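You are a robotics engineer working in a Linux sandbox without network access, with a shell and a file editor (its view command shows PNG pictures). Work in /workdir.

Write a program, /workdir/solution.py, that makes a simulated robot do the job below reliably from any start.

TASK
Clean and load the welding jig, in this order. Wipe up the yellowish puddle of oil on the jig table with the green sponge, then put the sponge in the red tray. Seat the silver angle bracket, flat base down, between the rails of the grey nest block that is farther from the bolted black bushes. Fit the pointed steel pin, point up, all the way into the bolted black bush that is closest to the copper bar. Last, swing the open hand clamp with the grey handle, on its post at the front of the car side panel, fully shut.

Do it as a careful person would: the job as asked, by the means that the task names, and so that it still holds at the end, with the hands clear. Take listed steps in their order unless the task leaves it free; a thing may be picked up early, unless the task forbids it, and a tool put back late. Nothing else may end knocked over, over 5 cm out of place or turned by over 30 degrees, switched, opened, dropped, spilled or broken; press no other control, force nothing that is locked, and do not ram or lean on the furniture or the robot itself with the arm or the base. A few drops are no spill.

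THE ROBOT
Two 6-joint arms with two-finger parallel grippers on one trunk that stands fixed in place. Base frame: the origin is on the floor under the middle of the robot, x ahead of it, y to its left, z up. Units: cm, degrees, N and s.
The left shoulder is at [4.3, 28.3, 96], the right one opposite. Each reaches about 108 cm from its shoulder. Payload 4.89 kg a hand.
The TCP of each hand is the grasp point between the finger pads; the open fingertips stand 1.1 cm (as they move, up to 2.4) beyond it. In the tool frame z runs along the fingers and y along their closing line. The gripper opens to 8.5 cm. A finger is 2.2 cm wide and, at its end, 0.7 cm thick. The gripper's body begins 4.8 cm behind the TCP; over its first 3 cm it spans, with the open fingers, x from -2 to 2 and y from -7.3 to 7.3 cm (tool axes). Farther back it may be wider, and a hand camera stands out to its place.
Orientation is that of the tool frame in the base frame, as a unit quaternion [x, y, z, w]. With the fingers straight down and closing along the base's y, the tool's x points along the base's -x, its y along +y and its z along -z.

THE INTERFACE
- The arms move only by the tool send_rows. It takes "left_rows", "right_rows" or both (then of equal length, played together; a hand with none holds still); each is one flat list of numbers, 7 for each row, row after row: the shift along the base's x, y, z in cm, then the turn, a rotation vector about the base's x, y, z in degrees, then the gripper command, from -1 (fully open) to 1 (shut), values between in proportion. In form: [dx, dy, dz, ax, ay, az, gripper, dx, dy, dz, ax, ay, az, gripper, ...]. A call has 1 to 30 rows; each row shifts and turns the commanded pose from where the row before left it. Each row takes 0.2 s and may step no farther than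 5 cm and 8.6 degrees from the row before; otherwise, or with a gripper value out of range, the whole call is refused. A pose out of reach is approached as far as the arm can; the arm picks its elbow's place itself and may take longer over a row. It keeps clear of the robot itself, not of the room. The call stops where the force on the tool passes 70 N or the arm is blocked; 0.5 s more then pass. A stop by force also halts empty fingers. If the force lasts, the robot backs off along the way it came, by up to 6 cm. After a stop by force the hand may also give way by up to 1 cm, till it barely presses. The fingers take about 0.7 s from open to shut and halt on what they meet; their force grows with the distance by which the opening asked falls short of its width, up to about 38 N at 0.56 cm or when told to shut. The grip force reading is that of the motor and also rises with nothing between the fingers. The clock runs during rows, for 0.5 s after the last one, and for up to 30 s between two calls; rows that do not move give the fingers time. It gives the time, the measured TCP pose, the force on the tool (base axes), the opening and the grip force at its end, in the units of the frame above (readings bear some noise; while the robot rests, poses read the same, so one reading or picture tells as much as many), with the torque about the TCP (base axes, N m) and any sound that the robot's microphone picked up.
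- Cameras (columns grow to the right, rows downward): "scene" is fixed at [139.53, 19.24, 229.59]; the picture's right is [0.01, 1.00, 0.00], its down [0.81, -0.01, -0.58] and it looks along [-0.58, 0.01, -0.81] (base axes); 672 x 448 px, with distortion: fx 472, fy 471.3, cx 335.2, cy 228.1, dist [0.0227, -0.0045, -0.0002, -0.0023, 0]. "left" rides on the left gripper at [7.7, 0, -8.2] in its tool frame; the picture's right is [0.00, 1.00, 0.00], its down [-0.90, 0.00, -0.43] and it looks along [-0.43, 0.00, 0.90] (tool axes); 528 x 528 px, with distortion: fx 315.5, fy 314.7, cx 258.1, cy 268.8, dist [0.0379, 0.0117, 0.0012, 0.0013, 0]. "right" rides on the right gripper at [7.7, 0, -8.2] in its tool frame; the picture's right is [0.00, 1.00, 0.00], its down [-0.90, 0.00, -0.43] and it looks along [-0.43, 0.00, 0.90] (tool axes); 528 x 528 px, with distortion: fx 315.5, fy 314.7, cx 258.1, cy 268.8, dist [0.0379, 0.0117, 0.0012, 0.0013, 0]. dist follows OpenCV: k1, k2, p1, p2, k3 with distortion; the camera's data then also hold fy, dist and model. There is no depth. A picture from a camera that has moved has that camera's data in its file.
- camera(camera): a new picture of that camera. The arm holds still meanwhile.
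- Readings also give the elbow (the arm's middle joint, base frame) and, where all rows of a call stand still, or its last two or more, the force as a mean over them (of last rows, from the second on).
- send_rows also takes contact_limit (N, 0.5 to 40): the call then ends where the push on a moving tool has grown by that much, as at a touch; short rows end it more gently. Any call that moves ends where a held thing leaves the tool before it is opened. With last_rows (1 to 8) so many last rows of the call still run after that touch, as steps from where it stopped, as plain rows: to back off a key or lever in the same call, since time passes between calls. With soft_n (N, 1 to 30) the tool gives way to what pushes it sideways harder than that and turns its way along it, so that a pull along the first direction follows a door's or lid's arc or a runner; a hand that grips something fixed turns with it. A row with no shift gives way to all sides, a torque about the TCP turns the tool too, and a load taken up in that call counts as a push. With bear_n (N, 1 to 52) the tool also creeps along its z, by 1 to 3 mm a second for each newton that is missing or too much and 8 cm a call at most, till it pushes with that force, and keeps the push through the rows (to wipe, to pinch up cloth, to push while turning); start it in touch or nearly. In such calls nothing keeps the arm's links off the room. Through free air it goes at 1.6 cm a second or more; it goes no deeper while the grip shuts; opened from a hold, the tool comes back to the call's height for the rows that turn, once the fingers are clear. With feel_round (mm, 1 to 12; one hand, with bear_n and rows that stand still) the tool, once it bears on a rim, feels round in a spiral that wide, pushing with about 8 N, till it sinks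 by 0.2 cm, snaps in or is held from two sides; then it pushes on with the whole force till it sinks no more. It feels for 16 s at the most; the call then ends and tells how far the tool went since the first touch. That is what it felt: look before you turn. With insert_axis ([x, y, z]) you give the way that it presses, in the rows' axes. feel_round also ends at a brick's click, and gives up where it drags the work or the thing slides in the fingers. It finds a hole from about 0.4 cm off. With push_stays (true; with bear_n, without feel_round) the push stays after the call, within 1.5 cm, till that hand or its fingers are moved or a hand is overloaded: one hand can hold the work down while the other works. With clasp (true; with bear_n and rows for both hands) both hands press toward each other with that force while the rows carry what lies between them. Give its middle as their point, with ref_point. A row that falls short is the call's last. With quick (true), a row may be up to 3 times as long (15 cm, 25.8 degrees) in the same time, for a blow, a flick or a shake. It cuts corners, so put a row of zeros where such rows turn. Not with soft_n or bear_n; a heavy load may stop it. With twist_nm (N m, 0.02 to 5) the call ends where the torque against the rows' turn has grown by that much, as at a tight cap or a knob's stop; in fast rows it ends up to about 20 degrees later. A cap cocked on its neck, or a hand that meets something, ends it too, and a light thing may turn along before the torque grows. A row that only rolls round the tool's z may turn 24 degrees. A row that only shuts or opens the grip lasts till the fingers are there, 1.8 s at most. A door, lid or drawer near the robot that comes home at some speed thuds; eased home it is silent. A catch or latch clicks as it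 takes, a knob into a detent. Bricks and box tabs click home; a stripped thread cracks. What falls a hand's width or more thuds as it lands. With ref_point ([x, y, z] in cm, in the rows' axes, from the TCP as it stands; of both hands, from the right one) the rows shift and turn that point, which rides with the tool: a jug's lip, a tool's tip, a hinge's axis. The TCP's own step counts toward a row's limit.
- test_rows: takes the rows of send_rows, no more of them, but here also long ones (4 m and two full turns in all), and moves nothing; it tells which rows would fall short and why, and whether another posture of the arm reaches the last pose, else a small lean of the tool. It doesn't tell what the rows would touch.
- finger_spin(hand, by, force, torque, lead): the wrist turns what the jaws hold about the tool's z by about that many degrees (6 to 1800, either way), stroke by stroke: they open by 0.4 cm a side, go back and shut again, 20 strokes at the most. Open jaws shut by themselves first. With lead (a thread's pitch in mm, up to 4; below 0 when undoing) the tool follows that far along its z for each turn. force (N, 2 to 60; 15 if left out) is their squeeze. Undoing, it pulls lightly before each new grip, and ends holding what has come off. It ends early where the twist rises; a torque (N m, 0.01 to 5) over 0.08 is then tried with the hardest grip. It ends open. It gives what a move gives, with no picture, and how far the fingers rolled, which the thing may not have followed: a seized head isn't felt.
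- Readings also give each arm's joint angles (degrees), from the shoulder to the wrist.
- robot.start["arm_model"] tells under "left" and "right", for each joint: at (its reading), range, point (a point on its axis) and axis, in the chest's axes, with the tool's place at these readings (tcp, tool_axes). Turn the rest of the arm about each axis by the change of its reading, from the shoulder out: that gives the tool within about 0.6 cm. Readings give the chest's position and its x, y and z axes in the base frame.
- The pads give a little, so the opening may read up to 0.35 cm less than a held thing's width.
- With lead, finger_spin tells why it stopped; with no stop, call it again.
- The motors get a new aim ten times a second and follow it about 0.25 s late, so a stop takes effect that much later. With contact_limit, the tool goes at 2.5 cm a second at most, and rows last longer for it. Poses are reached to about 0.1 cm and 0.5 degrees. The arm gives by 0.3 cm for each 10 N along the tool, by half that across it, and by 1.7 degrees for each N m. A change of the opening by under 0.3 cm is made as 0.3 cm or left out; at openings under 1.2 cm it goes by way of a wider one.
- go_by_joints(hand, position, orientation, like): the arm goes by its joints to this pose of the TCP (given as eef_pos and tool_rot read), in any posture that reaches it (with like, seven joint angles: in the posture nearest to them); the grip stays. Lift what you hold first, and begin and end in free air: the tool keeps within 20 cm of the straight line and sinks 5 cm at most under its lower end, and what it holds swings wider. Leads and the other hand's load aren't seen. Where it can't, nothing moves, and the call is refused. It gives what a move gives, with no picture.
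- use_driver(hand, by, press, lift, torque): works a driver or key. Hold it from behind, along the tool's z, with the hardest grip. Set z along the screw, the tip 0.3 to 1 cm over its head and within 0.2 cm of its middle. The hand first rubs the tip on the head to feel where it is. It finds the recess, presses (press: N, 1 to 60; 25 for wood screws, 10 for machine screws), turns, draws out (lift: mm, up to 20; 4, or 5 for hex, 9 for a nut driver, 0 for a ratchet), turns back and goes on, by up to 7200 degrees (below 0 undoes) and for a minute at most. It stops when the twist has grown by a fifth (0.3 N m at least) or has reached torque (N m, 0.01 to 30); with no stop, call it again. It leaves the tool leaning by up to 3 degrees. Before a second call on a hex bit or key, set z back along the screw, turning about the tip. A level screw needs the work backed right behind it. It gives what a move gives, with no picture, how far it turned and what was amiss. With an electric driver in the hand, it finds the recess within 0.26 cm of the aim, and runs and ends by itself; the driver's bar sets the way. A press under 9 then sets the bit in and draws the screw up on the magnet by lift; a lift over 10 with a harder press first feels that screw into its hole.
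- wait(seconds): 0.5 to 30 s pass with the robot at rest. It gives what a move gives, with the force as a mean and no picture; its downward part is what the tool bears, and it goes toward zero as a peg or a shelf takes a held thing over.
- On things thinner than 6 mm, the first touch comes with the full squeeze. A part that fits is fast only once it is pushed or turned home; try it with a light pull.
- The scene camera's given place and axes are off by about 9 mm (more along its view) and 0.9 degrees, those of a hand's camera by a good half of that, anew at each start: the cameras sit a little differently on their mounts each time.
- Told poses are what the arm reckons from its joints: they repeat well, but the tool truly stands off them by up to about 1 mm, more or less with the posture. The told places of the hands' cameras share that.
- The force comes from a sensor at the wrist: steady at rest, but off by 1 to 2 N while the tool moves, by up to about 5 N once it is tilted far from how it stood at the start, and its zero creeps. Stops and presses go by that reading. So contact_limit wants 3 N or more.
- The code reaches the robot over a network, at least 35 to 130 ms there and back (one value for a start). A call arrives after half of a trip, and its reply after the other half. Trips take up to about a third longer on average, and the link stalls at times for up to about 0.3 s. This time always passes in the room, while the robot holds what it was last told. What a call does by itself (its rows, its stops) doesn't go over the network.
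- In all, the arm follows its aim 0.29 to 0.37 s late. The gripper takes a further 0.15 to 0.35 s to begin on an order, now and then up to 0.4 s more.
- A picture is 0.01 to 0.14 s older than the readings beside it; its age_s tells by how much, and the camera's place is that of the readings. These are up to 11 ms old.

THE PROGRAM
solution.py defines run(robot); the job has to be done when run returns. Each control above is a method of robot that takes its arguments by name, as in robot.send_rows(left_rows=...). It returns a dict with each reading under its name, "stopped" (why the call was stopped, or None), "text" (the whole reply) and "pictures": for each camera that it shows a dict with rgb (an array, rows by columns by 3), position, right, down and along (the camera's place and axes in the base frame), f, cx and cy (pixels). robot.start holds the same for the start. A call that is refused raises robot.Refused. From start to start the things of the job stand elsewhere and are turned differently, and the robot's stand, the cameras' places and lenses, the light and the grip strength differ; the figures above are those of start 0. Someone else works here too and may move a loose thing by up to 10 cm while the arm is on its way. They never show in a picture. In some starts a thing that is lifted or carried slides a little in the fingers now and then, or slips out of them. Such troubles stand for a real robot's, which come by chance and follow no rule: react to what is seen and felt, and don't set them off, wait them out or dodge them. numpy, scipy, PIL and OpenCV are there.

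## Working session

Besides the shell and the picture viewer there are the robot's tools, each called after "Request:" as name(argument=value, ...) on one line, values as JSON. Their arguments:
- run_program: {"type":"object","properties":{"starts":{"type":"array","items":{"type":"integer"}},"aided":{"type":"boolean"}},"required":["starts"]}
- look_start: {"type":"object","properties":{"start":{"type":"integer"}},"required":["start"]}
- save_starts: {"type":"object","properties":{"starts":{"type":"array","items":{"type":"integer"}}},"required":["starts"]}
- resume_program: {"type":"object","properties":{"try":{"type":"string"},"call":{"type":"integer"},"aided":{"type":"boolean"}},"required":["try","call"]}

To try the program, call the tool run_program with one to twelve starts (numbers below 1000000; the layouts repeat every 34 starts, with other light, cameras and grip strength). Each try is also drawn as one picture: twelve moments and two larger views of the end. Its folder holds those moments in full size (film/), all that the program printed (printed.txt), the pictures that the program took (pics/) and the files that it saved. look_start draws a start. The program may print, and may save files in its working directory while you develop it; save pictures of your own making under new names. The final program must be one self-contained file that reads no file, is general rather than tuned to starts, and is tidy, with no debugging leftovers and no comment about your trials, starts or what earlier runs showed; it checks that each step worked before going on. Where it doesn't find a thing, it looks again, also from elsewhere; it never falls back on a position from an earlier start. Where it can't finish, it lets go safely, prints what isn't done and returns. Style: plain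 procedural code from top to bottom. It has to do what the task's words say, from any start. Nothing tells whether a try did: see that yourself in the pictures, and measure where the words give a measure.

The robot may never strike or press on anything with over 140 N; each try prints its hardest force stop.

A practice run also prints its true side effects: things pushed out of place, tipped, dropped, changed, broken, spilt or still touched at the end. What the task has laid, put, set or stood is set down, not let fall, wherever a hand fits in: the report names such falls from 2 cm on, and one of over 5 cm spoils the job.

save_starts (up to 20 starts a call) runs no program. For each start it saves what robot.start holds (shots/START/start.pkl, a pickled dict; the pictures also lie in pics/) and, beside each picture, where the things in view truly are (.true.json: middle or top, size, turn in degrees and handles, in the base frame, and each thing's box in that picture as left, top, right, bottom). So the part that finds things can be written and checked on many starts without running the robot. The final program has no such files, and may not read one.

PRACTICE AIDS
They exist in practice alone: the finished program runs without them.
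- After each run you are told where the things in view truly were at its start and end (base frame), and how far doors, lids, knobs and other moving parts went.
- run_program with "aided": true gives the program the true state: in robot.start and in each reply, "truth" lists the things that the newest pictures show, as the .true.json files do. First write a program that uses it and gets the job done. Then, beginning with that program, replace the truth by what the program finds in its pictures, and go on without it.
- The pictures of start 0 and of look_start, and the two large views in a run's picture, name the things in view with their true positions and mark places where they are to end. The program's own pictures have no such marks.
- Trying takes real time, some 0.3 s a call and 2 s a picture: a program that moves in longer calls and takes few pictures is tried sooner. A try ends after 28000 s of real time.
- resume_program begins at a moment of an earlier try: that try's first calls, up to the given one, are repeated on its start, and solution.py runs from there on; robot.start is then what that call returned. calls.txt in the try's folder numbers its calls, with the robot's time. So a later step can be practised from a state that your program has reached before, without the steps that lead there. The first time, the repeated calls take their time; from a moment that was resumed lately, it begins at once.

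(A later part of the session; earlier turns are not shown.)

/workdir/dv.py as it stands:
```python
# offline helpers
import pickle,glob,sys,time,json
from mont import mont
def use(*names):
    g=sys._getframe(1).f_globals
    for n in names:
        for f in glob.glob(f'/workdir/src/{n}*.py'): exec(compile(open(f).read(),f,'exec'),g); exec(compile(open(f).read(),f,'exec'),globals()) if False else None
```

```bash
cd /workdir && cat src/75_parts.py src/80_clamp.py src/90_run.py dev/rec.py
```

```text
# ---------------------------------------------------------------- taking the bracket and the pin

def bracket_grips(hand, pose):
    """Grips across the bracket's two gusseted ends, then pinches of its upright wall."""
    def handy_first(yaws):
        return sorted(yaws, key=lambda yaw: abs(wrap(heading(pose[1][:, 0]) + yaw - outward(hand, pose[0]))))

    grips = []
    for leans, yaws in (((15, 0, 30, -15, -30), (90, -90)), ((0, -15, 15, -28, 28), (0, 180)), ((45, -45, -60), (90, -90))):
        for lean, yaw in itertools.product(leans, handy_first(yaws)):
            axes = tool_turn(yaw, lean)
            half_tip = 1.1 * np.abs(axes[:, 0])
            if yaw % 180:
                tip, width = np.array([0, 2.35 - half_tip[1], 1.55 + half_tip[2]]), 8.0
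            else:
                tip, width = np.array([0, 2.375, 1.75 + half_tip[2]]), 0.25
            grips.append((tip - axes[:, 2] * fingertip_reach(width), axes))
    return grips


def pin_grips(hand, pose):
    """Grips on the pin's upper shank that slant toward its foot."""
    axis, tools = pose[1][:, 2], []
    if axis[2] > 0.8:
        for lean, twist in itertools.product((40, 48), (35, -35, 60, -60, 90, -90, 125, -125)):
            toward = outward(hand, pose[0]) + twist
            axes = swing(Z, axis) @ tool_turn(toward + 180, lean, toward)
            tools.append((pose[0] + 5.7 * axis - axes[:, 2], axes))
    else:
        for lean, twist in ((30, 0), (20, 0), (45, 180), (30, 180), (10, 0), (0, 0), (0, 180), (-25, 0), (-25, 180)):
            axes = tool_turn(heading(-axis) + twist, lean, heading(-axis))
            shank = pose[0] + 5.1 * axis
            tip = shank + Z * (1.1 * abs(axes[2, 0]) - 0.85)
            tools.append((tip - axes[:, 2] * fingertip_reach(1.8), axes))
    return [compose(invert(pose), tool) for tool in tools]


def choose_way(hand, name, pose, goals):
    grips = bracket_grips(hand, pose) if name == "bracket" else pin_grips(hand, pose)
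    return easiest(hand, ways_to_bring(hand, name, pose, grips, goals))


def take_part(hand, name, goals):
    """Pick a part up in a grip that suits one of the goals, and return that goal.

    Where no such grip is to be had, the part is first laid on a free patch of the table.
    """
    for _ in range(2):
        pose = locate(hand, name)
        stops = direct = choose_way(hand, name, pose, goals)
        if direct is None:
            lying = max([axes for fallen in (False, True) for axes in ways_to_lie(name, fallen)], key=lambda axes: axes[2] @ pose[1][2])
            spares = [resting(MODELS[name], turn(yaw * Z) @ lying, place, state["table"])
                      for yaw in range(0, 360, 45) for place in state["free places"]]
            spares = (spare for spare in spares if choose_way(hand, name, spare, goals))
            stops = choose_way(hand, name, pose, list(itertools.islice(spares, 6)))
        if stops is None:
            break
        goal = compose(stops[-1], compose(invert(stops[1]), pose))
        trace("way", name, direct is not None, "lean", angle_between(stops[1][1][:, 2], -Z), angle_between(stops[-1][1][:, 2], -Z), "yaw", heading(-stops[1][1][:, 0]), heading(-stops[-1][1][:, 0]), thickness(name, compose(invert(pose), stops[1])), plan(hand, stops)[1])
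        pick_up(hand, name, stops)
        if direct:
            return goal
        carry(hand, goal)
        set_down(hand)
    raise Trouble(f"there is no room to take the {name}")


# ---------------------------------------------------------------- step 2: the bracket

def seats_in(nest):
    return [compose(nest, (np.zeros(3), turn(yaw * Z))) for yaw in (0, 180)]


def nearest_seat(nest, bracket):
    return max(seats_in(nest), key=lambda seat: seat[1][:, 0] @ bracket[1][:, 0])


def lower_bracket(hand, nest):
    """Line the held bracket up with the pocket and lower it, with small nudges while it lands on a rail."""
    for nudge in spiral(0.08):
        view = look(hand)
        watch_grasp(hand, view)
        seen, score = fit(NEST, nest, [view], ON_TABLE, (4, 3, 2, 2), [(BRACKET, held_pose(hand))])
        trace("nest", round(score, 2), (seen[0] - nest[0]) @ nest[1], turn_vector(seen[1] @ nest[1].T))
        seat = nearest_seat(seen if score > 0.3 else nest, held_pose(hand))
        line_up(hand, compose(seat, (nudge + (RAIL_HEIGHT + 0.4) * Z, np.eye(3))))
        above = state["aims"][hand]
        lower_to_touch(hand, shifted(above, -(RAIL_HEIGHT + 0.8) * Z), 3.5, 0.15)
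        trace("bracket down", nudge, held_pose(hand)[0][2] - nest[0][2])
        if held_pose(hand)[0][2] - nest[0][2] < 0.4:
            return
        move(hand, shifted(above, 0.5 * Z), 1.0)
    set_down(hand)


def bracket_seated(hand, nest):
    """Whether the bracket lies level on the floor of the pocket; on a rail it would tilt by 14 degrees."""
    views = [look_at(hand, nest[0], 22, state["back"] + twist, lean) for twist, lean in ((-50, 0), (10, 10))]
    guess = state["things"]["bracket"]
    starts = [guess, nearest_seat(nest, guess)]
    pose, score = max([fit(BRACKET, start, views, ANY_WAY, others=[(NEST, nest)]) for start in starts],
                      key=lambda result: result[1])
    offset = (pose[0] - nest[0]) @ nest[1]
    trace("seated", round(score, 2), offset, angle_between(pose[1][:, 2], Z))
    if score > GOOD_FIT["bracket"]:
        state["things"]["bracket"] = pose
    return score > GOOD_FIT["bracket"] and np.abs(offset).max() < 0.3 and angle_between(pose[1][:, 2], Z) < 6


def seat_bracket(hand, nest):
    for _ in range(ATTEMPTS):
        try:
            carry(hand, take_part(hand, "bracket", seats_in(nest)))
            lower_bracket(hand, nest)
            let_go(hand)
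            if bracket_seated(hand, nest):
                return
        except Mishap:
            start_anew(hand)
    raise Trouble("the bracket is not seated")


# ---------------------------------------------------------------- step 3: the pin

def upright_over(place, pin):
    return place, swing(pin[1][:, 2], Z) @ pin[1]


def lower_pin(hand, bush):
    """Line the held pin up with the bore and push it home, with small nudges while it lands on the rim."""
    for nudge in spiral(0.08):
        watch_grasp(hand, look(hand))
        line_up(hand, upright_over(bush[0] + nudge + (BUSH_HEIGHT + 0.5) * Z, held_pose(hand)))
        above = state["aims"][hand]
        lower_to_touch(hand, shifted(above, -1.3 * Z), 3.5, 0.15)
        trace("pin down", nudge, held_pose(hand)[0][2] - bush[0][2])
        if held_pose(hand)[0][2] - bush[0][2] < BUSH_HEIGHT - 0.5:
            lower_to_touch(hand, shifted(above, -(BUSH_HEIGHT + 0.9) * Z), 10, 0.25)
            trace("pin home", held_pose(hand)[0][2] - bush[0][2])
            return
        move(hand, shifted(above, 0.5 * Z), 1.0)
    carry(hand, upright_over(state["free places"][0], held_pose(hand)))
    set_down(hand)


def pin_fitted(hand, bush):
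    """Whether the pin stands in the bush with its collar down on the rim."""
    views = [look_at(hand, bush[0] + 4 * Z, 20, state["back"] + twist, lean) for twist, lean in ((-70, 30), (0, 30))]
    guess = state["things"]["pin"]
    starts = [guess, upright_over(bush[0], guess)]
    pose, score = max([fit(PIN, start, views, ANY_WAY, others=[(BUSH, bush)]) for start in starts],
                      key=lambda result: result[1])
    trace("fitted", round(score, 2), pose[0] - bush[0], angle_between(pose[1][:, 2], Z))
    if score > GOOD_FIT["pin"]:
        state["things"]["pin"] = pose
    return score > GOOD_FIT["pin"] and abs(pose[0][2] - bush[0][2]) < 0.25 and np.linalg.norm(pose[0] - bush[0]) < 0.5


def fit_pin(hand, bush):
    for _ in range(ATTEMPTS):
        try:
            goal = take_part(hand, "pin", [(bush[0], turn(yaw * Z)) for yaw in range(0, 360, 30)])
            carry(hand, goal, short=4.5)
            view = look(hand)
            watch_grasp(hand, view)
            seen, score = fit(BUSH, bush, [view], SLIDING, (8, 5, 3, 2, 2), [(PIN, held_pose(hand))])
            trace("bush", round(score, 2), seen[0] - bush[0])
            carry(hand, upright_over(bush[0], goal))
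            lower_pin(hand, seen if score > 0.4 else bush)
            let_go(hand)
            if pin_fitted(hand, bush):
                return
        except Mishap:
            start_anew(hand)
    raise Trouble("the pin is not in the bush")


# ---------------------------------------------------------------- step 4: the clamp

def clamp_pose(pivot, facing, elevation):
    """A clamp whose handle stands this high above the level, and shuts toward the heading facing."""
    hinge = np.cross(Z, direction(facing))
    return pivot, turn(hinge * elevation) @ np.array([-direction(facing), Z, hinge]).T


def handle_elevation(clamp):
    return np.degrees(np.arctan2(clamp[1][2, 0], clamp[1][2, 1]))


def clamp_freedom(clamp):
    return np.vstack([LEVEL, np.r_[0, 0, 0, clamp[1][:, 2]]])


def grey_handle(clamp, view):
    points = np.linspace(10.5 * X, 17.5 * X, 8) @ clamp[1].T + clamp[0]
    red, blue, _ = np.median(sample(tints(view), project(view, points)[None])[0], axis=0)
    return in_sight(view, points).all() and abs(red) < 0.3 and abs(blue) < 0.3


def spot_clamp(view, elevations):
    """The best match to an open grey clamp along the front of the car panel, or None."""
    jig = turn((state["back"] - 90) * Z)
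    tiles = grid(8, 80, 8, 8) @ jig.T + state["front"]
    guesses = [clamp_pose(tile, state["back"], elevation) for tile in tiles[in_sight(view, tiles)]
               for elevation in elevations]
    found = search(CLAMP, guesses, [view], grid(0.75, 4.5, 4.5, 4.5), 0.75, SHIFTING, 12, lambda pose: grey_handle(pose, view))
    trace("spot clamp", found[0][0][0] if found else None, found[0][1] if found else 0)
    return found[0][0] if found and found[0][1] > 0.38 else None


def keep_clear_of(clamp):
    """Make the clamp's post known to the planning of paths."""
    state["room"][1:] = [(CLAMP_POST, (clamp[0], turn((state["back"] - 90) * Z)))]


def look_at_clamp(hand, pivot, aside):
    """A picture from above, with the line of sight turned aside from the plane in which the handle swings."""
    aside *= np.sign(wrap(outward(hand, pivot) - state["back"] + 30))
    options = [[looking_pose(pivot + 6 * Z, tool_turn(state["back"] + aside + twist, lean), distance)]
               for twist, distance, lean in itertools.product((0, -12, 12), (42, 50), (45, 55, 65, 75))]
    stops = easiest(hand, options, 8)
    if stops is None:
        raise Trouble("no reachable place to look at the clamp from")
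    travel(hand, *stops)
    return look(hand)


def measure_clamp(hand, guess):
    """The clamp's exact pose from two close pictures, or None if no grey clamp is there."""
    views = [look_at_clamp(hand, guess[0], aside) for aside in (30, 60)]
    guesses = [clamp_pose(guess[0], state["back"], elevation) for elevation in np.arange(HANDLE_OPEN - 15, 120, 5)]
    clamp, score = search(CLAMP, guesses, views, grid(0.5, 5, 5, 5), 0.5, clamp_freedom(guess), 3)[0]
    trace("clamp", clamp[0], handle_elevation(clamp), heading(clamp[1][:, 2]), score)
    return clamp if score > 0.42 and grey_handle(clamp, views[1]) else None


def find_clamp(hand, guess):
    """Go by the first sighting; failing that, look along the front of the panel."""
    along = np.cross(direction(state["back"]), Z)
    for shift in (None, -35, 0, 35):
        if shift is not None:
            guess = spot_clamp(look_at_clamp(hand, state["front"] + shift * along, 20), (20, HANDLE_OPEN, 48))
        clamp = guess and measure_clamp(hand, guess)
        if clamp:
            keep_clear_of(clamp)
            return clamp
    raise Trouble("the clamp with the grey handle was not found")


def on_handle(clamp, elevation, slant):
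    """Tool pose that holds the handle at this elevation; the wrist turns less far than the handle does."""
    facing = heading(np.cross(clamp[1][:, 2], Z))
    lean = 90 - HANDLE_OPEN + slant - 0.6 * (elevation - HANDLE_OPEN)
    return clamp[0] + 15 * clamp_pose(clamp[0], facing, elevation)[1][:, 0], tool_turn(facing, lean)


def drawn_back(pose, distance):
    return shifted(pose, -distance * pose[1][:, 2])


def choose_swing(clamp):
    """The hand, and the slant of its fingers to the handle, that can make the whole swing."""
    hands = sorted(state["arms"], key=lambda hand: np.linalg.norm(state["arms"][hand]["points"][0] - clamp[0]))
    for hand, slant in itertools.product(hands, (0, 15, 30, 45)):
        arc = [on_handle(clamp, elevation, slant) for elevation in np.linspace(handle_elevation(clamp), HANDLE_SHUT + 4, 6)]
        stops = [drawn_back(arc[0], 11)] + arc + [drawn_back(arc[-1], 7)]
        if gap_to([(CLAMP, clamp)], np.linspace(state["aims"][hand][0], stops[0][0], 30)).min() > 4 \
                and plan(hand, stops, 8.0)[1] > 8 and easiest(hand, [stops], 8):
            return hand, slant
    raise Trouble("no hand can reach the clamp's handle")


def swing_handle(clamp):
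    """Take the handle, swing it over till it meets its stop, let go and go back."""
    hand, slant = choose_swing(clamp)
    home, start = state["aims"][hand], handle_elevation(clamp)
    grasp = on_handle(clamp, start, slant)
    trace("swing", hand, slant)
    travel(hand, drawn_back(grasp, 11))
    set_opening(hand, 7.0)
    if not move(hand, grasp, 0.5, contact_limit=8):
        set_opening(hand, 0)
        if 2.4 < opening(hand) < 3.6:
            for last, step, force in ((HANDLE_SHUT - 5, 2.0, 25), (HANDLE_SHUT + 4, 0.7, 15)):
                arc = [on_handle(clamp, elevation, slant) for elevation in np.arange(start + step, last, step)]
                if send(hand, arc, contact_limit=force):
                    break
                start = max(start, last - step)
        trace("swung", tool_force(hand), state["heard"])
        set_opening(hand, 7.0)
    move(hand, drawn_back(state["aims"][hand], 7), 2.0)
    travel(hand, home)


def shut_clamp(hand, guess):
    set_opening(hand, FULL_OPENING)
    clamp = find_clamp(hand, guess)
    for _ in range(3):
        swing_handle(clamp)
        guesses = [clamp_pose(clamp[0], state["back"], elevation) for elevation in np.arange(HANDLE_OPEN, 120, 3)]
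        clamp, score = search(CLAMP, guesses, [look(hand)], grid(1, 0, 0, 0), 0.5, clamp_freedom(clamp)[4:], 4)[0]
        trace("clamp after", handle_elevation(clamp), score)
        if score > 0.35 and handle_elevation(clamp) > HANDLE_SHUT - 2.5:
            return
        clamp = find_clamp(hand, clamp)
    raise Trouble("the clamp is not shut")


def trace(*words):
    pass


def run(robot):
    start = robot.start
    state.clear()
    state.update(robot=robot, readings=dict(start), heard=[], room=[], table=0.0, things={}, fixed=[], held=None,
                 arms={hand: read_arm(start, hand) for hand in ("left", "right")},
                 mounts={name: np.zeros(6) for name in ("left", "right", "scene")},
                 grips={"left": -1.0, "right": -1.0})
    state["aims"] = {hand: tool_pose(hand) for hand in state["arms"]}
    hand, nest, bush, views = survey(start)
    clamp = spot_clamp(view_of("scene", start["pictures"]["scene"]), (HANDLE_OPEN,))
    if clamp:
        keep_clear_of(clamp)
    puddle = find_puddle(hand, views)
    state["free places"] = [at_height(state["things"]["sponge"][0], state["table"]), puddle.mean(axis=0)]
    wipe_oil(hand, puddle)
    stow_sponge(hand)
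    seat_bracket(hand, nest)
    fit_pin(hand, bush)
    shut_clamp(hand, clamp)

import pickle as _pk, time as _tm, traceback as _tb
np.set_printoptions(precision=2,suppress=True,linewidth=170)
_run=run; _out=[]
def trace(*w): _out.append('[%d] '%(len(state['robot'].log)-1)+' '.join(str(np.round(x,2)) if isinstance(x,(float,np.floating)) else str(x) for x in w))
class _Rec:
    def __init__(s,robot): s._r=robot; s.start=robot.start; s.Refused=robot.Refused; s.log=[('start',{},s._strip(robot.start))]; s.tr={}
    def _strip(s,r): return {**r,'pictures':{k:{a:b for a,b in p.items() if a!='rgb'} for k,p in r.get('pictures',{}).items()}} if isinstance(r,dict) else r
    def __getattr__(s,n):
        def f(**k):
            r=getattr(s._r,n)(**k); s.log.append((n,k,s._strip(r)))
            if n!='test_rows' and r.get('stopped') and 'as much as was asked' not in r['stopped']: trace('STOP:',r['stopped'])
            for l in r.get('text','').splitlines():
                if n!='test_rows' and not l.startswith(('left_','right_','chest','clock','right joints','left joints','taken','stopped')): trace('TEXT:',l)
                if n=='test_rows' and 'short' in l: trace('test:',l[:130])
            for t in r.get('truth',[]):
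                if 'centre' in t and 'clamp' not in t['name']:
                    c=np.array(t['centre']); o=s.tr.get(t['name'])
                    if o is not None and np.linalg.norm(c-o)>.5 and not (state.get('held') and state['held'] in t['name']): trace('TRUTH moved',t['name'],o,c,t.get('yaw'),t.get('tilt'))
                    s.tr[t['name']]=c
                    if n=='camera' and state.get('held') and state['held'] in t['name']:
                        h=k['camera']; P=held_pose(h); T=tool_pose(h)
                        trace('   truth held',(c-middle_of(MODELS[state['held']],P))@T[1],'yaw',t.get('yaw'),'tilt',t.get('tilt'),'est yaw',round(heading(P[1][:,0]),1),'tilt',round(angle_between(P[1][:,2],Z),1))
            return r
        return f
def run(robot):
    r=_Rec(robot); t=_tm.process_time(); end='ok'
    try: _run(r)
    except Exception as e: _out.append(_tb.format_exc()); end='EXC '+repr(e)
    _pk.dump(r.log,open('log.pkl','wb')); open('out.txt','w').write('\n'.join(_out)+'\n')
    _pk.dump({k:v for k,v in state.items() if k not in('robot','readings','fixed','room')}|{'fixedposes':[p for m,p in state['fixed']]},open('state.pkl','wb'))
    print(end,'cpu',round(_tm.process_time()-t))
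```

```bash
cd /workdir && cat t29.py t23.py t30.py; ls runs | tail -30
```

```text
exec(open('t28.py').read().split('for sharp in')[0])
def exact(p,J): return at_height(J@np.round(J.T@np.array(p)),0)
M=mk(P); R=[]; ims=[]
for d in D:
    state['mounts']=d['mounts']; st=pickle.load(open(f"runs/009_start{d['s']}/state.pkl",'rb')); nest=st['fixedposes'][1]
    J=turn((round(st['back']/45)*45-90)*Z); N=exact(nest[0],J); B=N+J@[21,-11,0]
    v=d['pre'][1]; p,sc=meas(M,(at_height(B,d['table']),J),v,LEVEL); q=onlevel(p,v,d['table'])
    row=[*((q[0]-B)@J)[:2],*((p[0]-B)@J-[0,0,71]),*((nest[0]-N)@J-[0,0,74])]
    ns=[]
    for v in d['held'][:3]:
        if v['opening']<7: continue
        b=truepose(v)
        b=meas(M,(b[0],J),v,ANY_WAY)[0]
        n,sn=fit(NEST,nest,[v],ON_TABLE,(4,3,2,2),[(BRACKET,b)]); ns.append(((n[0]-N)@J)[:2])
    if len(ims)<2: ims.append(show(v,[(NEST,n)],n[0]+J[:,1]*2+Z,175,900,mask=False))
    row+=list(np.mean(ns,0)); R.append(row); print(d['s'],np.array(row))
R=np.array(R); print('mean',R.mean(0)); print('bracket-survey nest',(R[:,:2]-R[:,5:7]).mean(0),(R[:,:2]-R[:,5:7]).std(0),'bracket-close nest',(R[:,:2]-R[:,8:]).mean(0),(R[:,:2]-R[:,8:]).std(0))
mont(ims,2,'v/a.png',1)
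from dv import *
use('00','10','11','2','30'); exec(open('dvv.py').read())
def loadrun(d,only=None):
    st=pickle.load(open(d+'/state.pkl','rb')); V={v['call']:v for v in runviews(d,only)}; state['mounts']=st['mounts']; state['table']=st['table']; state['back']=st['back']
    return st,V
def truepose(v,name='gusset bracket',M=None):
    t=v['truth'][name]; R=turn(t['yaw']*Z); M=M or BRACKET
    c=(M['corners'].min(0)+M['corners'].max(0))/2
    return np.array(t['centre'])-R@c,R
if __name__=='__main__':
    st,V=loadrun(sys.argv[1]); nest=st['fixedposes'][1]; ims=[]
    print(st['mounts']['right'],nest[0],heading(nest[1][:,0]))
    for c in eval(sys.argv[2]):
        v=V[c]; p0=truepose(v); p,s=fit(BRACKET,p0,[v],ANY_WAY,(4,3,2,2,2))
        print(c,s,p[0]-p0[0],heading(p[1][:,0]),turn_vector(p[1]@p0[1].T),'tool yaw',heading(v['tool'][1][:,1]),v['opening'])
        ims.append(show(v,[(BRACKET,p)],p[0]+1.5*Z,200,760,str(c)))
    mont(ims,2,'v/a.png',1)
exec(open('t26.py').read().rsplit('if __name__',1)[0])
D=data()
def exact(p,J): return at_height(J@np.round(J.T@np.array(p)),0)
def mkb(P):
    sh,wy=P['sheet'],P['wy']
    solids = [box((-4, 4), (-2.5, 2.5), (0, sh)), box((-4, 4), (wy, 2.5), (sh, 3.6))]
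    for side in (-1, 1):
        solids.append(np.array([[side * x, y, z] for x in (P['gi'], P['gx']) for y, z in ((P['gy'], sh), (wy, sh), (wy, P['gz']))]))
        solids.append(lathe([(P['nr'], sh), (P['nr'], P['nh'])], (side * P['nx'], P['ny']), 6, P['ph']))
        solids.append(lathe([(P['hr'], P['nh']), (P['hr'], P['nh']+.02)], (side * P['nx'], P['ny']), 6, P['ph']))
    m=make_model(solids,0.2); keep=(np.abs(m['tangents'][:,0])<.999)
    return {k:(v if k in('hulls','corners') else v[keep]) for k,v in m.items()}
def mkn(P):
    solids = [box((-P['px'], P['px']), (-P['py'], P['py']), (-NEST_HEIGHT, 0)), lathe([(0.6, 0), (0.6, 0.05)])]
    for side in (-1, 1):
        solids.append(box((side * P['ei'], side * P['eo']), (-P['el'], P['el']), (0, P['rh'])))
        solids.append(box((-P['sl'], P['sl']), (side * P['si'], side * P['so']), (0, P['rh'])))
        solids += [lathe([(P['br'], 0), (P['br'], P['bh'])], (side * P['bx'], y), 12) for y in (-P['by'], P['by'])]
    return make_model(solids)
def tune(P,total,keys,steps=(.06,.03,.015)):
    best=total(P); print('start',best)
    for step in steps:
      for rep in range(2):
        for k in keys:
            st=step*(50 if k=='ph' else 1)
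            for sg in (1,-1):
                moved=False
                while True:
                    Q=dict(P); Q[k]+=sg*st; s=total(Q)
                    if s>best+.0005: P,best,moved=Q,s,True
                    else: break
                if moved: break
      print(step,round(best,3),{k:round(v,2) for k,v in P.items()},flush=True)
    return P
for d in D:
    st=pickle.load(open(f"runs/009_start{d['s']}/state.pkl",'rb')); d['nest']=st['fixedposes'][1]; d['J']=turn((round(st['back']/45)*45-90)*Z)
if __name__=='__main__':
  if sys.argv[1]=='b':
    def total(P):
        M=mkb(P); S=[]
        for d in D:
            state['mounts']=d['mounts']; B=d['nest'][0]+d['J']@[21,-11,-3]
            for v in d['pre']: S.append(fit(M,(B,d['J']),[v],[np.r_[d['J'][:,0],0,0,0]],(2,2))[1])
        return np.mean(S)
    tune(dict(gy=-1.18,gz=3.2,gi=3.83,gx=4.04,nx=2.0,ny=-.24,nr=.75,nh=.82,hr=.38,ph=-15,sheet=.3,wy=2.33),total,'ny nh wy sheet gy gz gi gx nx nr hr ph'.split())
  else:
    items=[]
    MB=mkb(dict(gy=-1.18,gz=3.2,gi=3.83,gx=4.04,nx=2.0,ny=-.24,nr=.75,nh=.82,hr=.38,ph=-15,sheet=.3,wy=2.33))
    for d in D:
        state['mounts']=d['mounts']; V=loadrun(f"runs/009_start{d['s']}",range(10,22))[1]
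        for v in d['held'][:1]: items.append((d,v,[(BRACKET,truepose(v))]))
        items+=[(d,v,[]) for c,v in V.items() if 10<c<22 and np.linalg.norm(v['told'][0]-d['nest'][0])<26][:2]
    print(len(items))
    def total(P):
        M=mkn(P); S=[]
        for d,v,o in items:
            state['mounts']=d['mounts']; S.append(fit(M,d['nest'],[v],[np.r_[d['J'][:,0],0,0,0]],(2,2) if o else (2,),o)[1])
        return np.mean(S)
    tune(dict(px=6,py=5,ei=4.13,eo=5.53,el=2.93,sl=2.92,si=2.65,so=4.05,rh=1.2,br=.54,bh=.5,bx=4.9,by=4.05),total,'bh br bx by si so ei eo el sl px py'.split())
003_start1
004_start1
005_start1
006_start1
006_start28
006_start32
007_start1
007_start28
008_start0
008_start1
008_start15
008_start24
008_start28
008_start29
008_start32
009_start1
009_start15
009_start2
009_start24
009_start28
009_start29
009_start3
009_start32
010_start28
```

```bash
cd /workdir && cat t26.py t28.py dv.py dvv.py t21.py t22.py; cat dev/e1.py mkexp.py
```

```text
exec(open('t23.py').read().split("if __name__")[0])
P0=dict(gy=-1.25,gz=3.25,gt=0.25,gx=4.0,g0=0.25,nx=2.0,ny=-0.3,nr=0.75,nh=0.85,hr=0.38,ph=-15,sheet=.25,H=3.55)
def mk(P,sharp=True):
    sheet=P['sheet']
    solids = [box((-4, 4), (-2.5, 2.5), (0, sheet)), box((-4, 4), (2.5 - sheet, 2.5), (sheet, P['H']))]
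    for side in (-1, 1):
        solids.append(np.array([[side * x, y, z] for x in (P['gx'] - P['gt'], P['gx']) for y, z in ((P['gy'], sheet), (2.5 - sheet, sheet), (2.5 - sheet, P['gz']))]))
        solids.append(lathe([(P['nr'], sheet), (P['nr'], P['nh'])], (side * P['nx'], P['ny']), 6, P['ph']))
        solids.append(lathe([(P['hr'], P['nh']), (P['hr'], P['nh']+.02)], (side * P['nx'], P['ny']), 6, P['ph']))
    m=make_model(solids,0.2)
    if sharp:
        keep=(np.abs(m['tangents'][:,0])<.999)
        m={k:(v if k in('hulls','corners') else v[keep]) for k,v in m.items()}
    return m
def data():
    D=[]
    for s in (28,1,24,29,32,15,2,3):
        out=open(f'runs/009_start{s}/out.txt').read().splitlines()
        cs=lambda key:[int(l[1:l.index(']')]) for l in out if key in l]
        st,V=loadrun(f'runs/009_start{s}',cs('still bracket')[:2]+cs('gripped')[:1]+cs('in hand bracket')[:7])
        D.append(dict(s=s,mounts=st['mounts'],table=st['table'],pre=[V[c] for c in cs('still bracket')[:2]],grip=V[cs('gripped')[0]],held=[V[c] for c in cs('in hand bracket')[:7]]))
    return D
if __name__=='__main__':
  D=data()
  for sharp in (False,True):
    M=mk(P0,sharp); print('sharp',sharp)
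    for d in D:
        state['mounts']=d['mounts']; rows=[]
        pre=[]
        for v in d['pre']:
            p0=truepose(v); p0=(at_height(p0[0],d['table']),p0[1]); p,sc=fit(M,p0,[v],ON_TABLE,(5,4,3,2,2)); pre+=[*((p[0]-p0[0])@p0[1])[:2],turn_vector(p[1]@p0[1].T)[2],sc]
        for v in d['held']:
            if 'gusset bracket' not in v['truth'] or v['opening']<7: continue
            p,sc=fit(M,truepose(v),[v],ANY_WAY,(5,4,3,2,2)); T=compose(v['tool'],(np.zeros(3),tool_turn(-90,15).T)); g=compose(invert(T),p)
            rows.append(np.r_[g[0],turn_vector(g[1]),sc])
        rows=np.array(rows); print(d['s'],np.array(pre),'|',rows.mean(0),rows.std(0)[:6])
exec(open('t26.py').read().rsplit('if __name__',1)[0])
D=data()
P=dict(P0,gy=-1.3,gz=3.15,gt=.21,gx=4.04,ny=-.36,nh=.77)
def onlevel(p,v,level,c=np.array([0,.5,1.0])):
    eye=camera_pose(v)[0]; ray=p[0]+p[1]@c-eye
    return shifted(p,ray*(level-p[0][2])/ray[2])
def meas(M,g,v,free): return search(M,[g],[v],grid(.1,.5,.5,0),.1,free)[0]
for sharp in (True,):
    M=mk(P,sharp); A=[]
    for d in D:
        state['mounts']=d['mounts']; rows=[]; pre=[]
        st=pickle.load(open(f"runs/009_start{d['s']}/state.pkl",'rb')); nest=st['fixedposes'][1]
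        for v in d['pre']:
            p0=truepose(v); p0=(at_height(p0[0],d['table']),p0[1]); p,sc=meas(M,p0,v,LEVEL); q=onlevel(p,v,d['table']); pre+=[*((q[0]-p0[0])@p0[1])[:2],p[0][2]-d['table'],turn_vector(p[1]@p0[1].T)[2],sc]
        v=d['grip']; p0=truepose(v); p,sc=meas(M,(at_height(p0[0],d['table']),p0[1]),v,LEVEL); q=onlevel(p,v,d['table'])
        ref=compose(invert(v['tool']),p); grasp=compose(invert(v['tool']),q)
        for v in d['held']:
            if 'gusset bracket' not in v['truth'] or v['opening']<7: continue
            b=compose(v['tool'],ref); p,sc=meas(M,b,v,ANY_WAY); p2,sc2=meas(M,b,v,ON_TABLE)
            n,sn=fit(NEST,nest,[v],LEVEL,(4,3,2,2),[(BRACKET,p)])
            rows.append(np.r_[(p[0]-b[0])@b[1],turn_vector(p[1]@b[1].T)@b[1],sc,(p2[0]-b[0])@b[1][:,:2],wrap(heading(p2[1][:,0])-heading(v['tool'][1][:,1]),180),sc2,(n[0]-nest[0])@b[1],turn_vector(n[1]@nest[1].T)[2],sn])
        rows=np.array(rows); print(d['s'],np.array(pre),'grip yaw',round(wrap(heading(q[1][:,0])-heading(d['grip']['tool'][1][:,1]),180),2)); print('   ',rows.mean(0)); print('   ',rows.std(0))
# offline helpers
import pickle,glob,sys,time,json
from mont import mont
def use(*names):
    g=sys._getframe(1).f_globals
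    for n in names:
        for f in glob.glob(f'/workdir/src/{n}*.py'): exec(compile(open(f).read(),f,'exec'),g); exec(compile(open(f).read(),f,'exec'),globals()) if False else None
np.set_printoptions(precision=2,suppress=True,linewidth=170)
state['mounts']={k:np.zeros(6) for k in('left','right','scene')}; state['held']=None
def tool_of(view):
    a=np.radians(25.5); C=np.array([[0,1,0],[-np.cos(a),0,-np.sin(a)],[-np.sin(a),0,np.cos(a)]]).T
    R=view['told'][1]@C.T; return view['told'][0]-R@CAMERA_ON_TOOL,R
def oldviews(d,openings={}):
    out=[]
    for i,f in enumerate(sorted(glob.glob(f'{d}/snap*.pkl'))):
        r=pickle.load(open(f,'rb')); v=make_view(r['cam'],r['pictures'][r['cam']]); v['truth']=r.get('truth')
        if r['cam']!='scene': cover_gripper(v,tool_of(v),openings.get(i,8.53))
        out.append(v)
    return out
def show(view,items,centre,half,size=500,txt='',mask=True):
    u,v=project(view,centre); k=size/(2*half)
    M=np.array([[k,0,size/2-k*u],[0,k,size/2-k*v]]); rgb=255*(view['rgb']/255)**.75
    if mask: rgb=rgb+(view['clear']==0)[...,None]*np.array([35,0,0])
    im=cv2.warpAffine(np.clip(rgb,0,255).astype(np.uint8),M,(size,size),flags=cv2.INTER_CUBIC)
    for model,pose in items:
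        _,px,_,_=outline(model,pose,view)
        for q in px@M[:,:2].T+M[:,2]: cv2.circle(im,(int(q[0]*16),int(q[1]*16)),14,(255,0,0),-1,cv2.LINE_AA,4)
    cv2.putText(im,txt,(5,20),0,0.6,(255,0,255),2); return im
def runviews(d,only=None):
    log=pickle.load(open(f'{d}/log.pkl','rb')); out=[]; rd={}; state['arms']={'left':0,'right':0}; state['readings']=rd
    files=sorted(glob.glob(f'{d}/pics/*.png')); files=[f for f in files if not f.split('/')[-1].startswith('000')]; k=0
    for i,(n,kw,r) in enumerate(log):
        if n=='test_rows': continue
        rd.update(r)
        for c,p in r['pictures'].items():
            if i==0: f=f'{d}/pics/000_{c}.png'
            else: f=files[k]; k+=1; assert f.endswith(c+'.png')
            if only is not None and i not in only: continue
            v=view_of(c,dict(p,rgb=cv2.imread(f)[:,:,::-1])); v['truth']={t['name']:t for t in r.get('truth',[])}; v['call']=i; v['file']=f
            if c!='scene': v['tool']=tool_pose(c); v['opening']=opening(c)
            out.append(v)
    return out
from dv import *
use('00','10','11','2','30','40','50','60','70','75','80','90'); exec(open('dvv.py').read())
class Fake:
    Refused=Exception
    def test_rows(s,**k): return {'text':''}
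def load(s,run='008'):
    d=f'runs/{run}_start{s}'; st=pickle.load(open(d+'/state.pkl','rb')); log=pickle.load(open(d+'/log.pkl','rb'))
    state.clear(); state.update(st); state['robot']=Fake(); state['held']=None
    fp=st['fixedposes']; state['fixed']=list(zip([COPPER,NEST,NEST,BUSH,BUSH],fp))
    nest,bush=fp[1],fp[3]; V=direction(st['back']); U=np.cross(V,Z); O=at_height(nest[0],st['table'])
    state['room']=[(BACK_OF_JIG,(O,turn((st['back']-90)*Z))),(CLAMP_POST,(at_height(O-28*U+11*V,117.5),turn((st['back']-90)*Z)))]
    rd={}
    for n,k,r in log[:60]:
        if n!='test_rows': rd.update(r)
    state['readings']=rd; state['aims']={h:tool_pose(h) for h in('left','right')}
    J=turn((st['back']-90)*Z)
    state['things']=dict(tray=(O-24*U-16*V,J),sponge=(O-24*U-16*V+.3*Z,J),bracket=(O+21*U-11*V,J),pin=(O+35*U-13*V,J))
    state['free places']=[O+21*U-26*V,O+U-18*V]
    return nest,bush,O,U,V,J
def goto(pose):
    path,e=plan('right',[pose]); j=follow('right',path,joint_angles('right'))[1]
    a=np.array(state['readings']['right_joint angles']); a[state['arms']['right']['moving']]=j; state['readings']['right_joint angles']=a; state['aims']['right']=pose
def desc(name,pose,stops):
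    if stops is None: return 'NONE'
    g=compose(invert(pose),stops[1])
    return 'th%.1f lean %d->%d yaw %d->%d ease %d n%d hmax %.1f'%(thickness(name,g),angle_between(stops[1][1][:,2],-Z),angle_between(stops[-1][1][:,2],-Z),heading(-stops[1][1][:,0]),heading(-stops[-1][1][:,0]),plan('right',stops)[1],len(stops),max(s[0][2] for s in stops[2:])-stops[1][0][2])
if __name__=='__main__':
  for s in (0,1,15,24,28,29,32):
    nest,bush,O,U,V,J=load(s)
    goto(looking_pose(state['things']['bracket'][0],tool_turn(state['back']),27,-14))
    t=time.time(); p=state['things']['bracket']; print(s,'bracket',desc('bracket',p,choose_way('right','bracket',p,seats_in(nest))),round(time.time()-t,1))
    state['things']['bracket']=nest
    t=time.time(); p=state['things']['pin']; print(s,'pin    ',desc('pin',p,choose_way('right','pin',p,[(bush[0], turn(yaw * Z)) for yaw in range(0, 360, 30)])),round(time.time()-t,1))
exec(open('t21.py').read().split("if __name__")[0])
from multiprocessing import Pool
def way(name,pose,goals):
    state['things'][name]=pose
    stops=choose_way('right',name,pose,goals)
    if stops is not None: return 'direct '+desc(name,pose,stops)
    lying = max([axes for fallen in (False, True) for axes in ways_to_lie(name, fallen)], key=lambda axes: axes[2] @ pose[1][2])
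    spares = [resting(MODELS[name], turn(yaw * Z) @ lying, place, state["table"]) for yaw in range(0, 360, 45) for place in state["free places"]]
    spares = (spare for spare in spares if choose_way('right', name, spare, goals))
    stops = choose_way('right', name, pose, list(itertools.islice(spares, 6)))
    return ('spare  ' if stops is not None else 'fail   ')+desc(name,pose,stops)
def job(a):
    s,kind,seed=a; rng=np.random.default_rng(seed); nest,bush,O,U,V,J=load(s); name=kind.split('_')[0]; M=MODELS[name]
    if name=='pin': state['things']['bracket']=nest
    home=state['things'][name][0]
    while True:
        off=rng.uniform(0,10)*direction(rng.uniform(0,360))
        if kind=='pin_fallen': off=rng.uniform(0,1)*(bush[0]-home)*rng.integers(2)+rng.uniform(2,6)*direction(rng.uniform(0,360))
        R={'pin':np.eye(3),'pin_fallen':turn(rng.uniform(0,360)*Z)@turn(97*Y),'bracket':turn(rng.uniform(-25,25)*Z)@J,'bracket_back':turn(rng.uniform(0,360)*Z)@turn(-90*X)}[kind]
        p=resting(M,R,home+off,state['table'])
        if gap_to(neighbours(name),placed(M['points'],p)).min()>0.05: break
    goto(looking_pose(p[0],tool_turn(state['back'],10),27,-14))
    t=time.time(); r=way(name,p,seats_in(nest) if name=='bracket' else [(bush[0], turn(yaw * Z)) for yaw in range(0, 360, 30)])
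    m=middle_of(M,p)-O
    return f"{s} {kind} U{m@U:.0f} V{m@V:.0f} head {heading(p[1][:,2 if name=='pin' else 0])-state['back']:.0f} gap {gap_to(neighbours(name),placed(M['points'],p)).min():.1f} {r} t{time.time()-t:.1f}"
if __name__=='__main__':
    kinds=sys.argv[1].split(','); N=int(sys.argv[2])
    with Pool() as P:
        for kind in kinds:
            R=P.map(job,[(s,kind,1000*s+i) for s in (0,1,15,24,28,29,32) for i in range(N)],1)
            print(kind,{k:sum(k in r for r in R) for k in('direct','spare','fail')}, 'max t',max(float(r.split(' t')[-1]) for r in R))
            for r in [r for r in R if 'direct' not in r][:25]: print('  ',r)
            open(f'v/{kind}.txt','w').write('\n'.join(R))
def _run(robot):
    nest,bush=restore(robot,1.0); hand='right'
    tool=tool_pose(hand); R=turn((heading(tool[1][:,1])+180)*Z)
    state.update(held='bracket',grasp=compose(invert(tool),(np.array([59.9,-36.1,78.1-1.775]),R)))
    seat=nearest_seat(nest,held_pose(hand))
    def rel(): p=compose(invert(seat),held_pose(hand)); return np.r_[p[0],turn_vector(p[1])]
    def tr():
        r=robot.camera(camera=hand); t=[t for t in r['truth'] if t['name']=='gusset bracket'][0]; return t['centre'],t['yaw'],t['tilt']
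    def wrench():
        r=note(robot.send_rows(right_rows=[0,0,0,0,0,0,1.0]*3)); return np.array(r['right_contact_force'])@seat[1],np.array(r['right_moment'])@seat[1]
    for mode,off,yaw in (('press',(0,.25),0),('press',(0,-.25),0),('press',(.25,0),0),('press',(0,0),3),('press',(0,0),-3),('feel',(0,.2),0),('feel',(.1,-.2),0),('slide',(0,.2),1),('slide',(.15,-.2),-1.5),('slide',(-.2,0),1.5)):
        line_up(hand,compose(seat,(np.array([*off,1.6]),turn(yaw*Z)))); above=state['aims'][hand]
        f0,m0=wrench(); t0=state['readings']['clock']
        trace('---',mode,off,yaw,rel(),f0,m0)
        if mode=='press':
            for d in (.4,.5,.6):
                move(hand,shifted(above,-d*Z),0.15); f,m=wrench(); f=f-f0; m=m-m0; tcp=(tool_pose(hand)[0]-held_pose(hand)[0])@seat[1]
                trace('  ',d,rel(),f,m,'contact',np.array([-m[1],m[0]])/f[2]*100+tcp[:2])
        elif mode=='feel':
            move(hand,shifted(above,-.3*Z),0.15)
            r=note(robot.send_rows(right_rows=[0,0,0,0,0,0,1.0]*2,bear_n=6,feel_round=4,insert_axis=[0,0,-1])); state['aims'][hand]=tool_pose(hand)
        else:
            move(hand,shifted(above,-.3*Z),0.15); here=state['aims'][hand]; c=held_pose(hand)[0]
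            path=[]
            for k in range(1,31):
                a=k*50; rr=min(.04+k*.012,.3); T=turn(2.0*np.sin(k*.55)*Z)
                path.append((c+T@(here[0]-c)+rr*direction(a),T@here[1]))
            try: send(hand,path,bear_n=4,insert_axis=[0,0,-1])
            except robot.Refused as e: trace('refused',e); send(hand,path,bear_n=4)
        trace('  end',rel(),tr(),wrench(),state['readings']['clock']-t0)
        move(hand,(at_height(state['aims'][hand][0],above[0][2]+.5),state['aims'][hand][1]),1.0)
        trace('  up',rel(),tr())
# mkexp.py RUNDIR body.py : dev build whose run restores the state of a run and executes body
import sys,pickle,base64,subprocess
st=pickle.load(open(sys.argv[1]+'/state.pkl','rb'))
st={k:v for k,v in st.items() if k in('arms','mounts','table','back','strip','front','fixedposes','things','free places')}
open('dev/exp.py','w').write(f'''
import base64 as _b
_ST=_pk.loads(_b.b64decode("{base64.b64encode(pickle.dumps(st)).decode()}"))
def restore(robot,grip):
    state.clear(); state.update(_ST); state.update(robot=robot,readings=dict(robot.start),heard=[],held=None,grips={{"left":-1.0,"right":grip}})
    fp=_ST["fixedposes"]; state["fixed"]=list(zip([COPPER,NEST,NEST,BUSH,BUSH],fp))
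    state["room"]=[(BACK_OF_JIG,(at_height(fp[1][0],state["table"]),turn((state["back"]-90)*Z)))]
    state["aims"]={{h:tool_pose(h) for h in state["arms"]}}
    return fp[1],fp[3]
'''+open(sys.argv[2]).read())
subprocess.run(['./mk.sh','dev/exp.py'])
```

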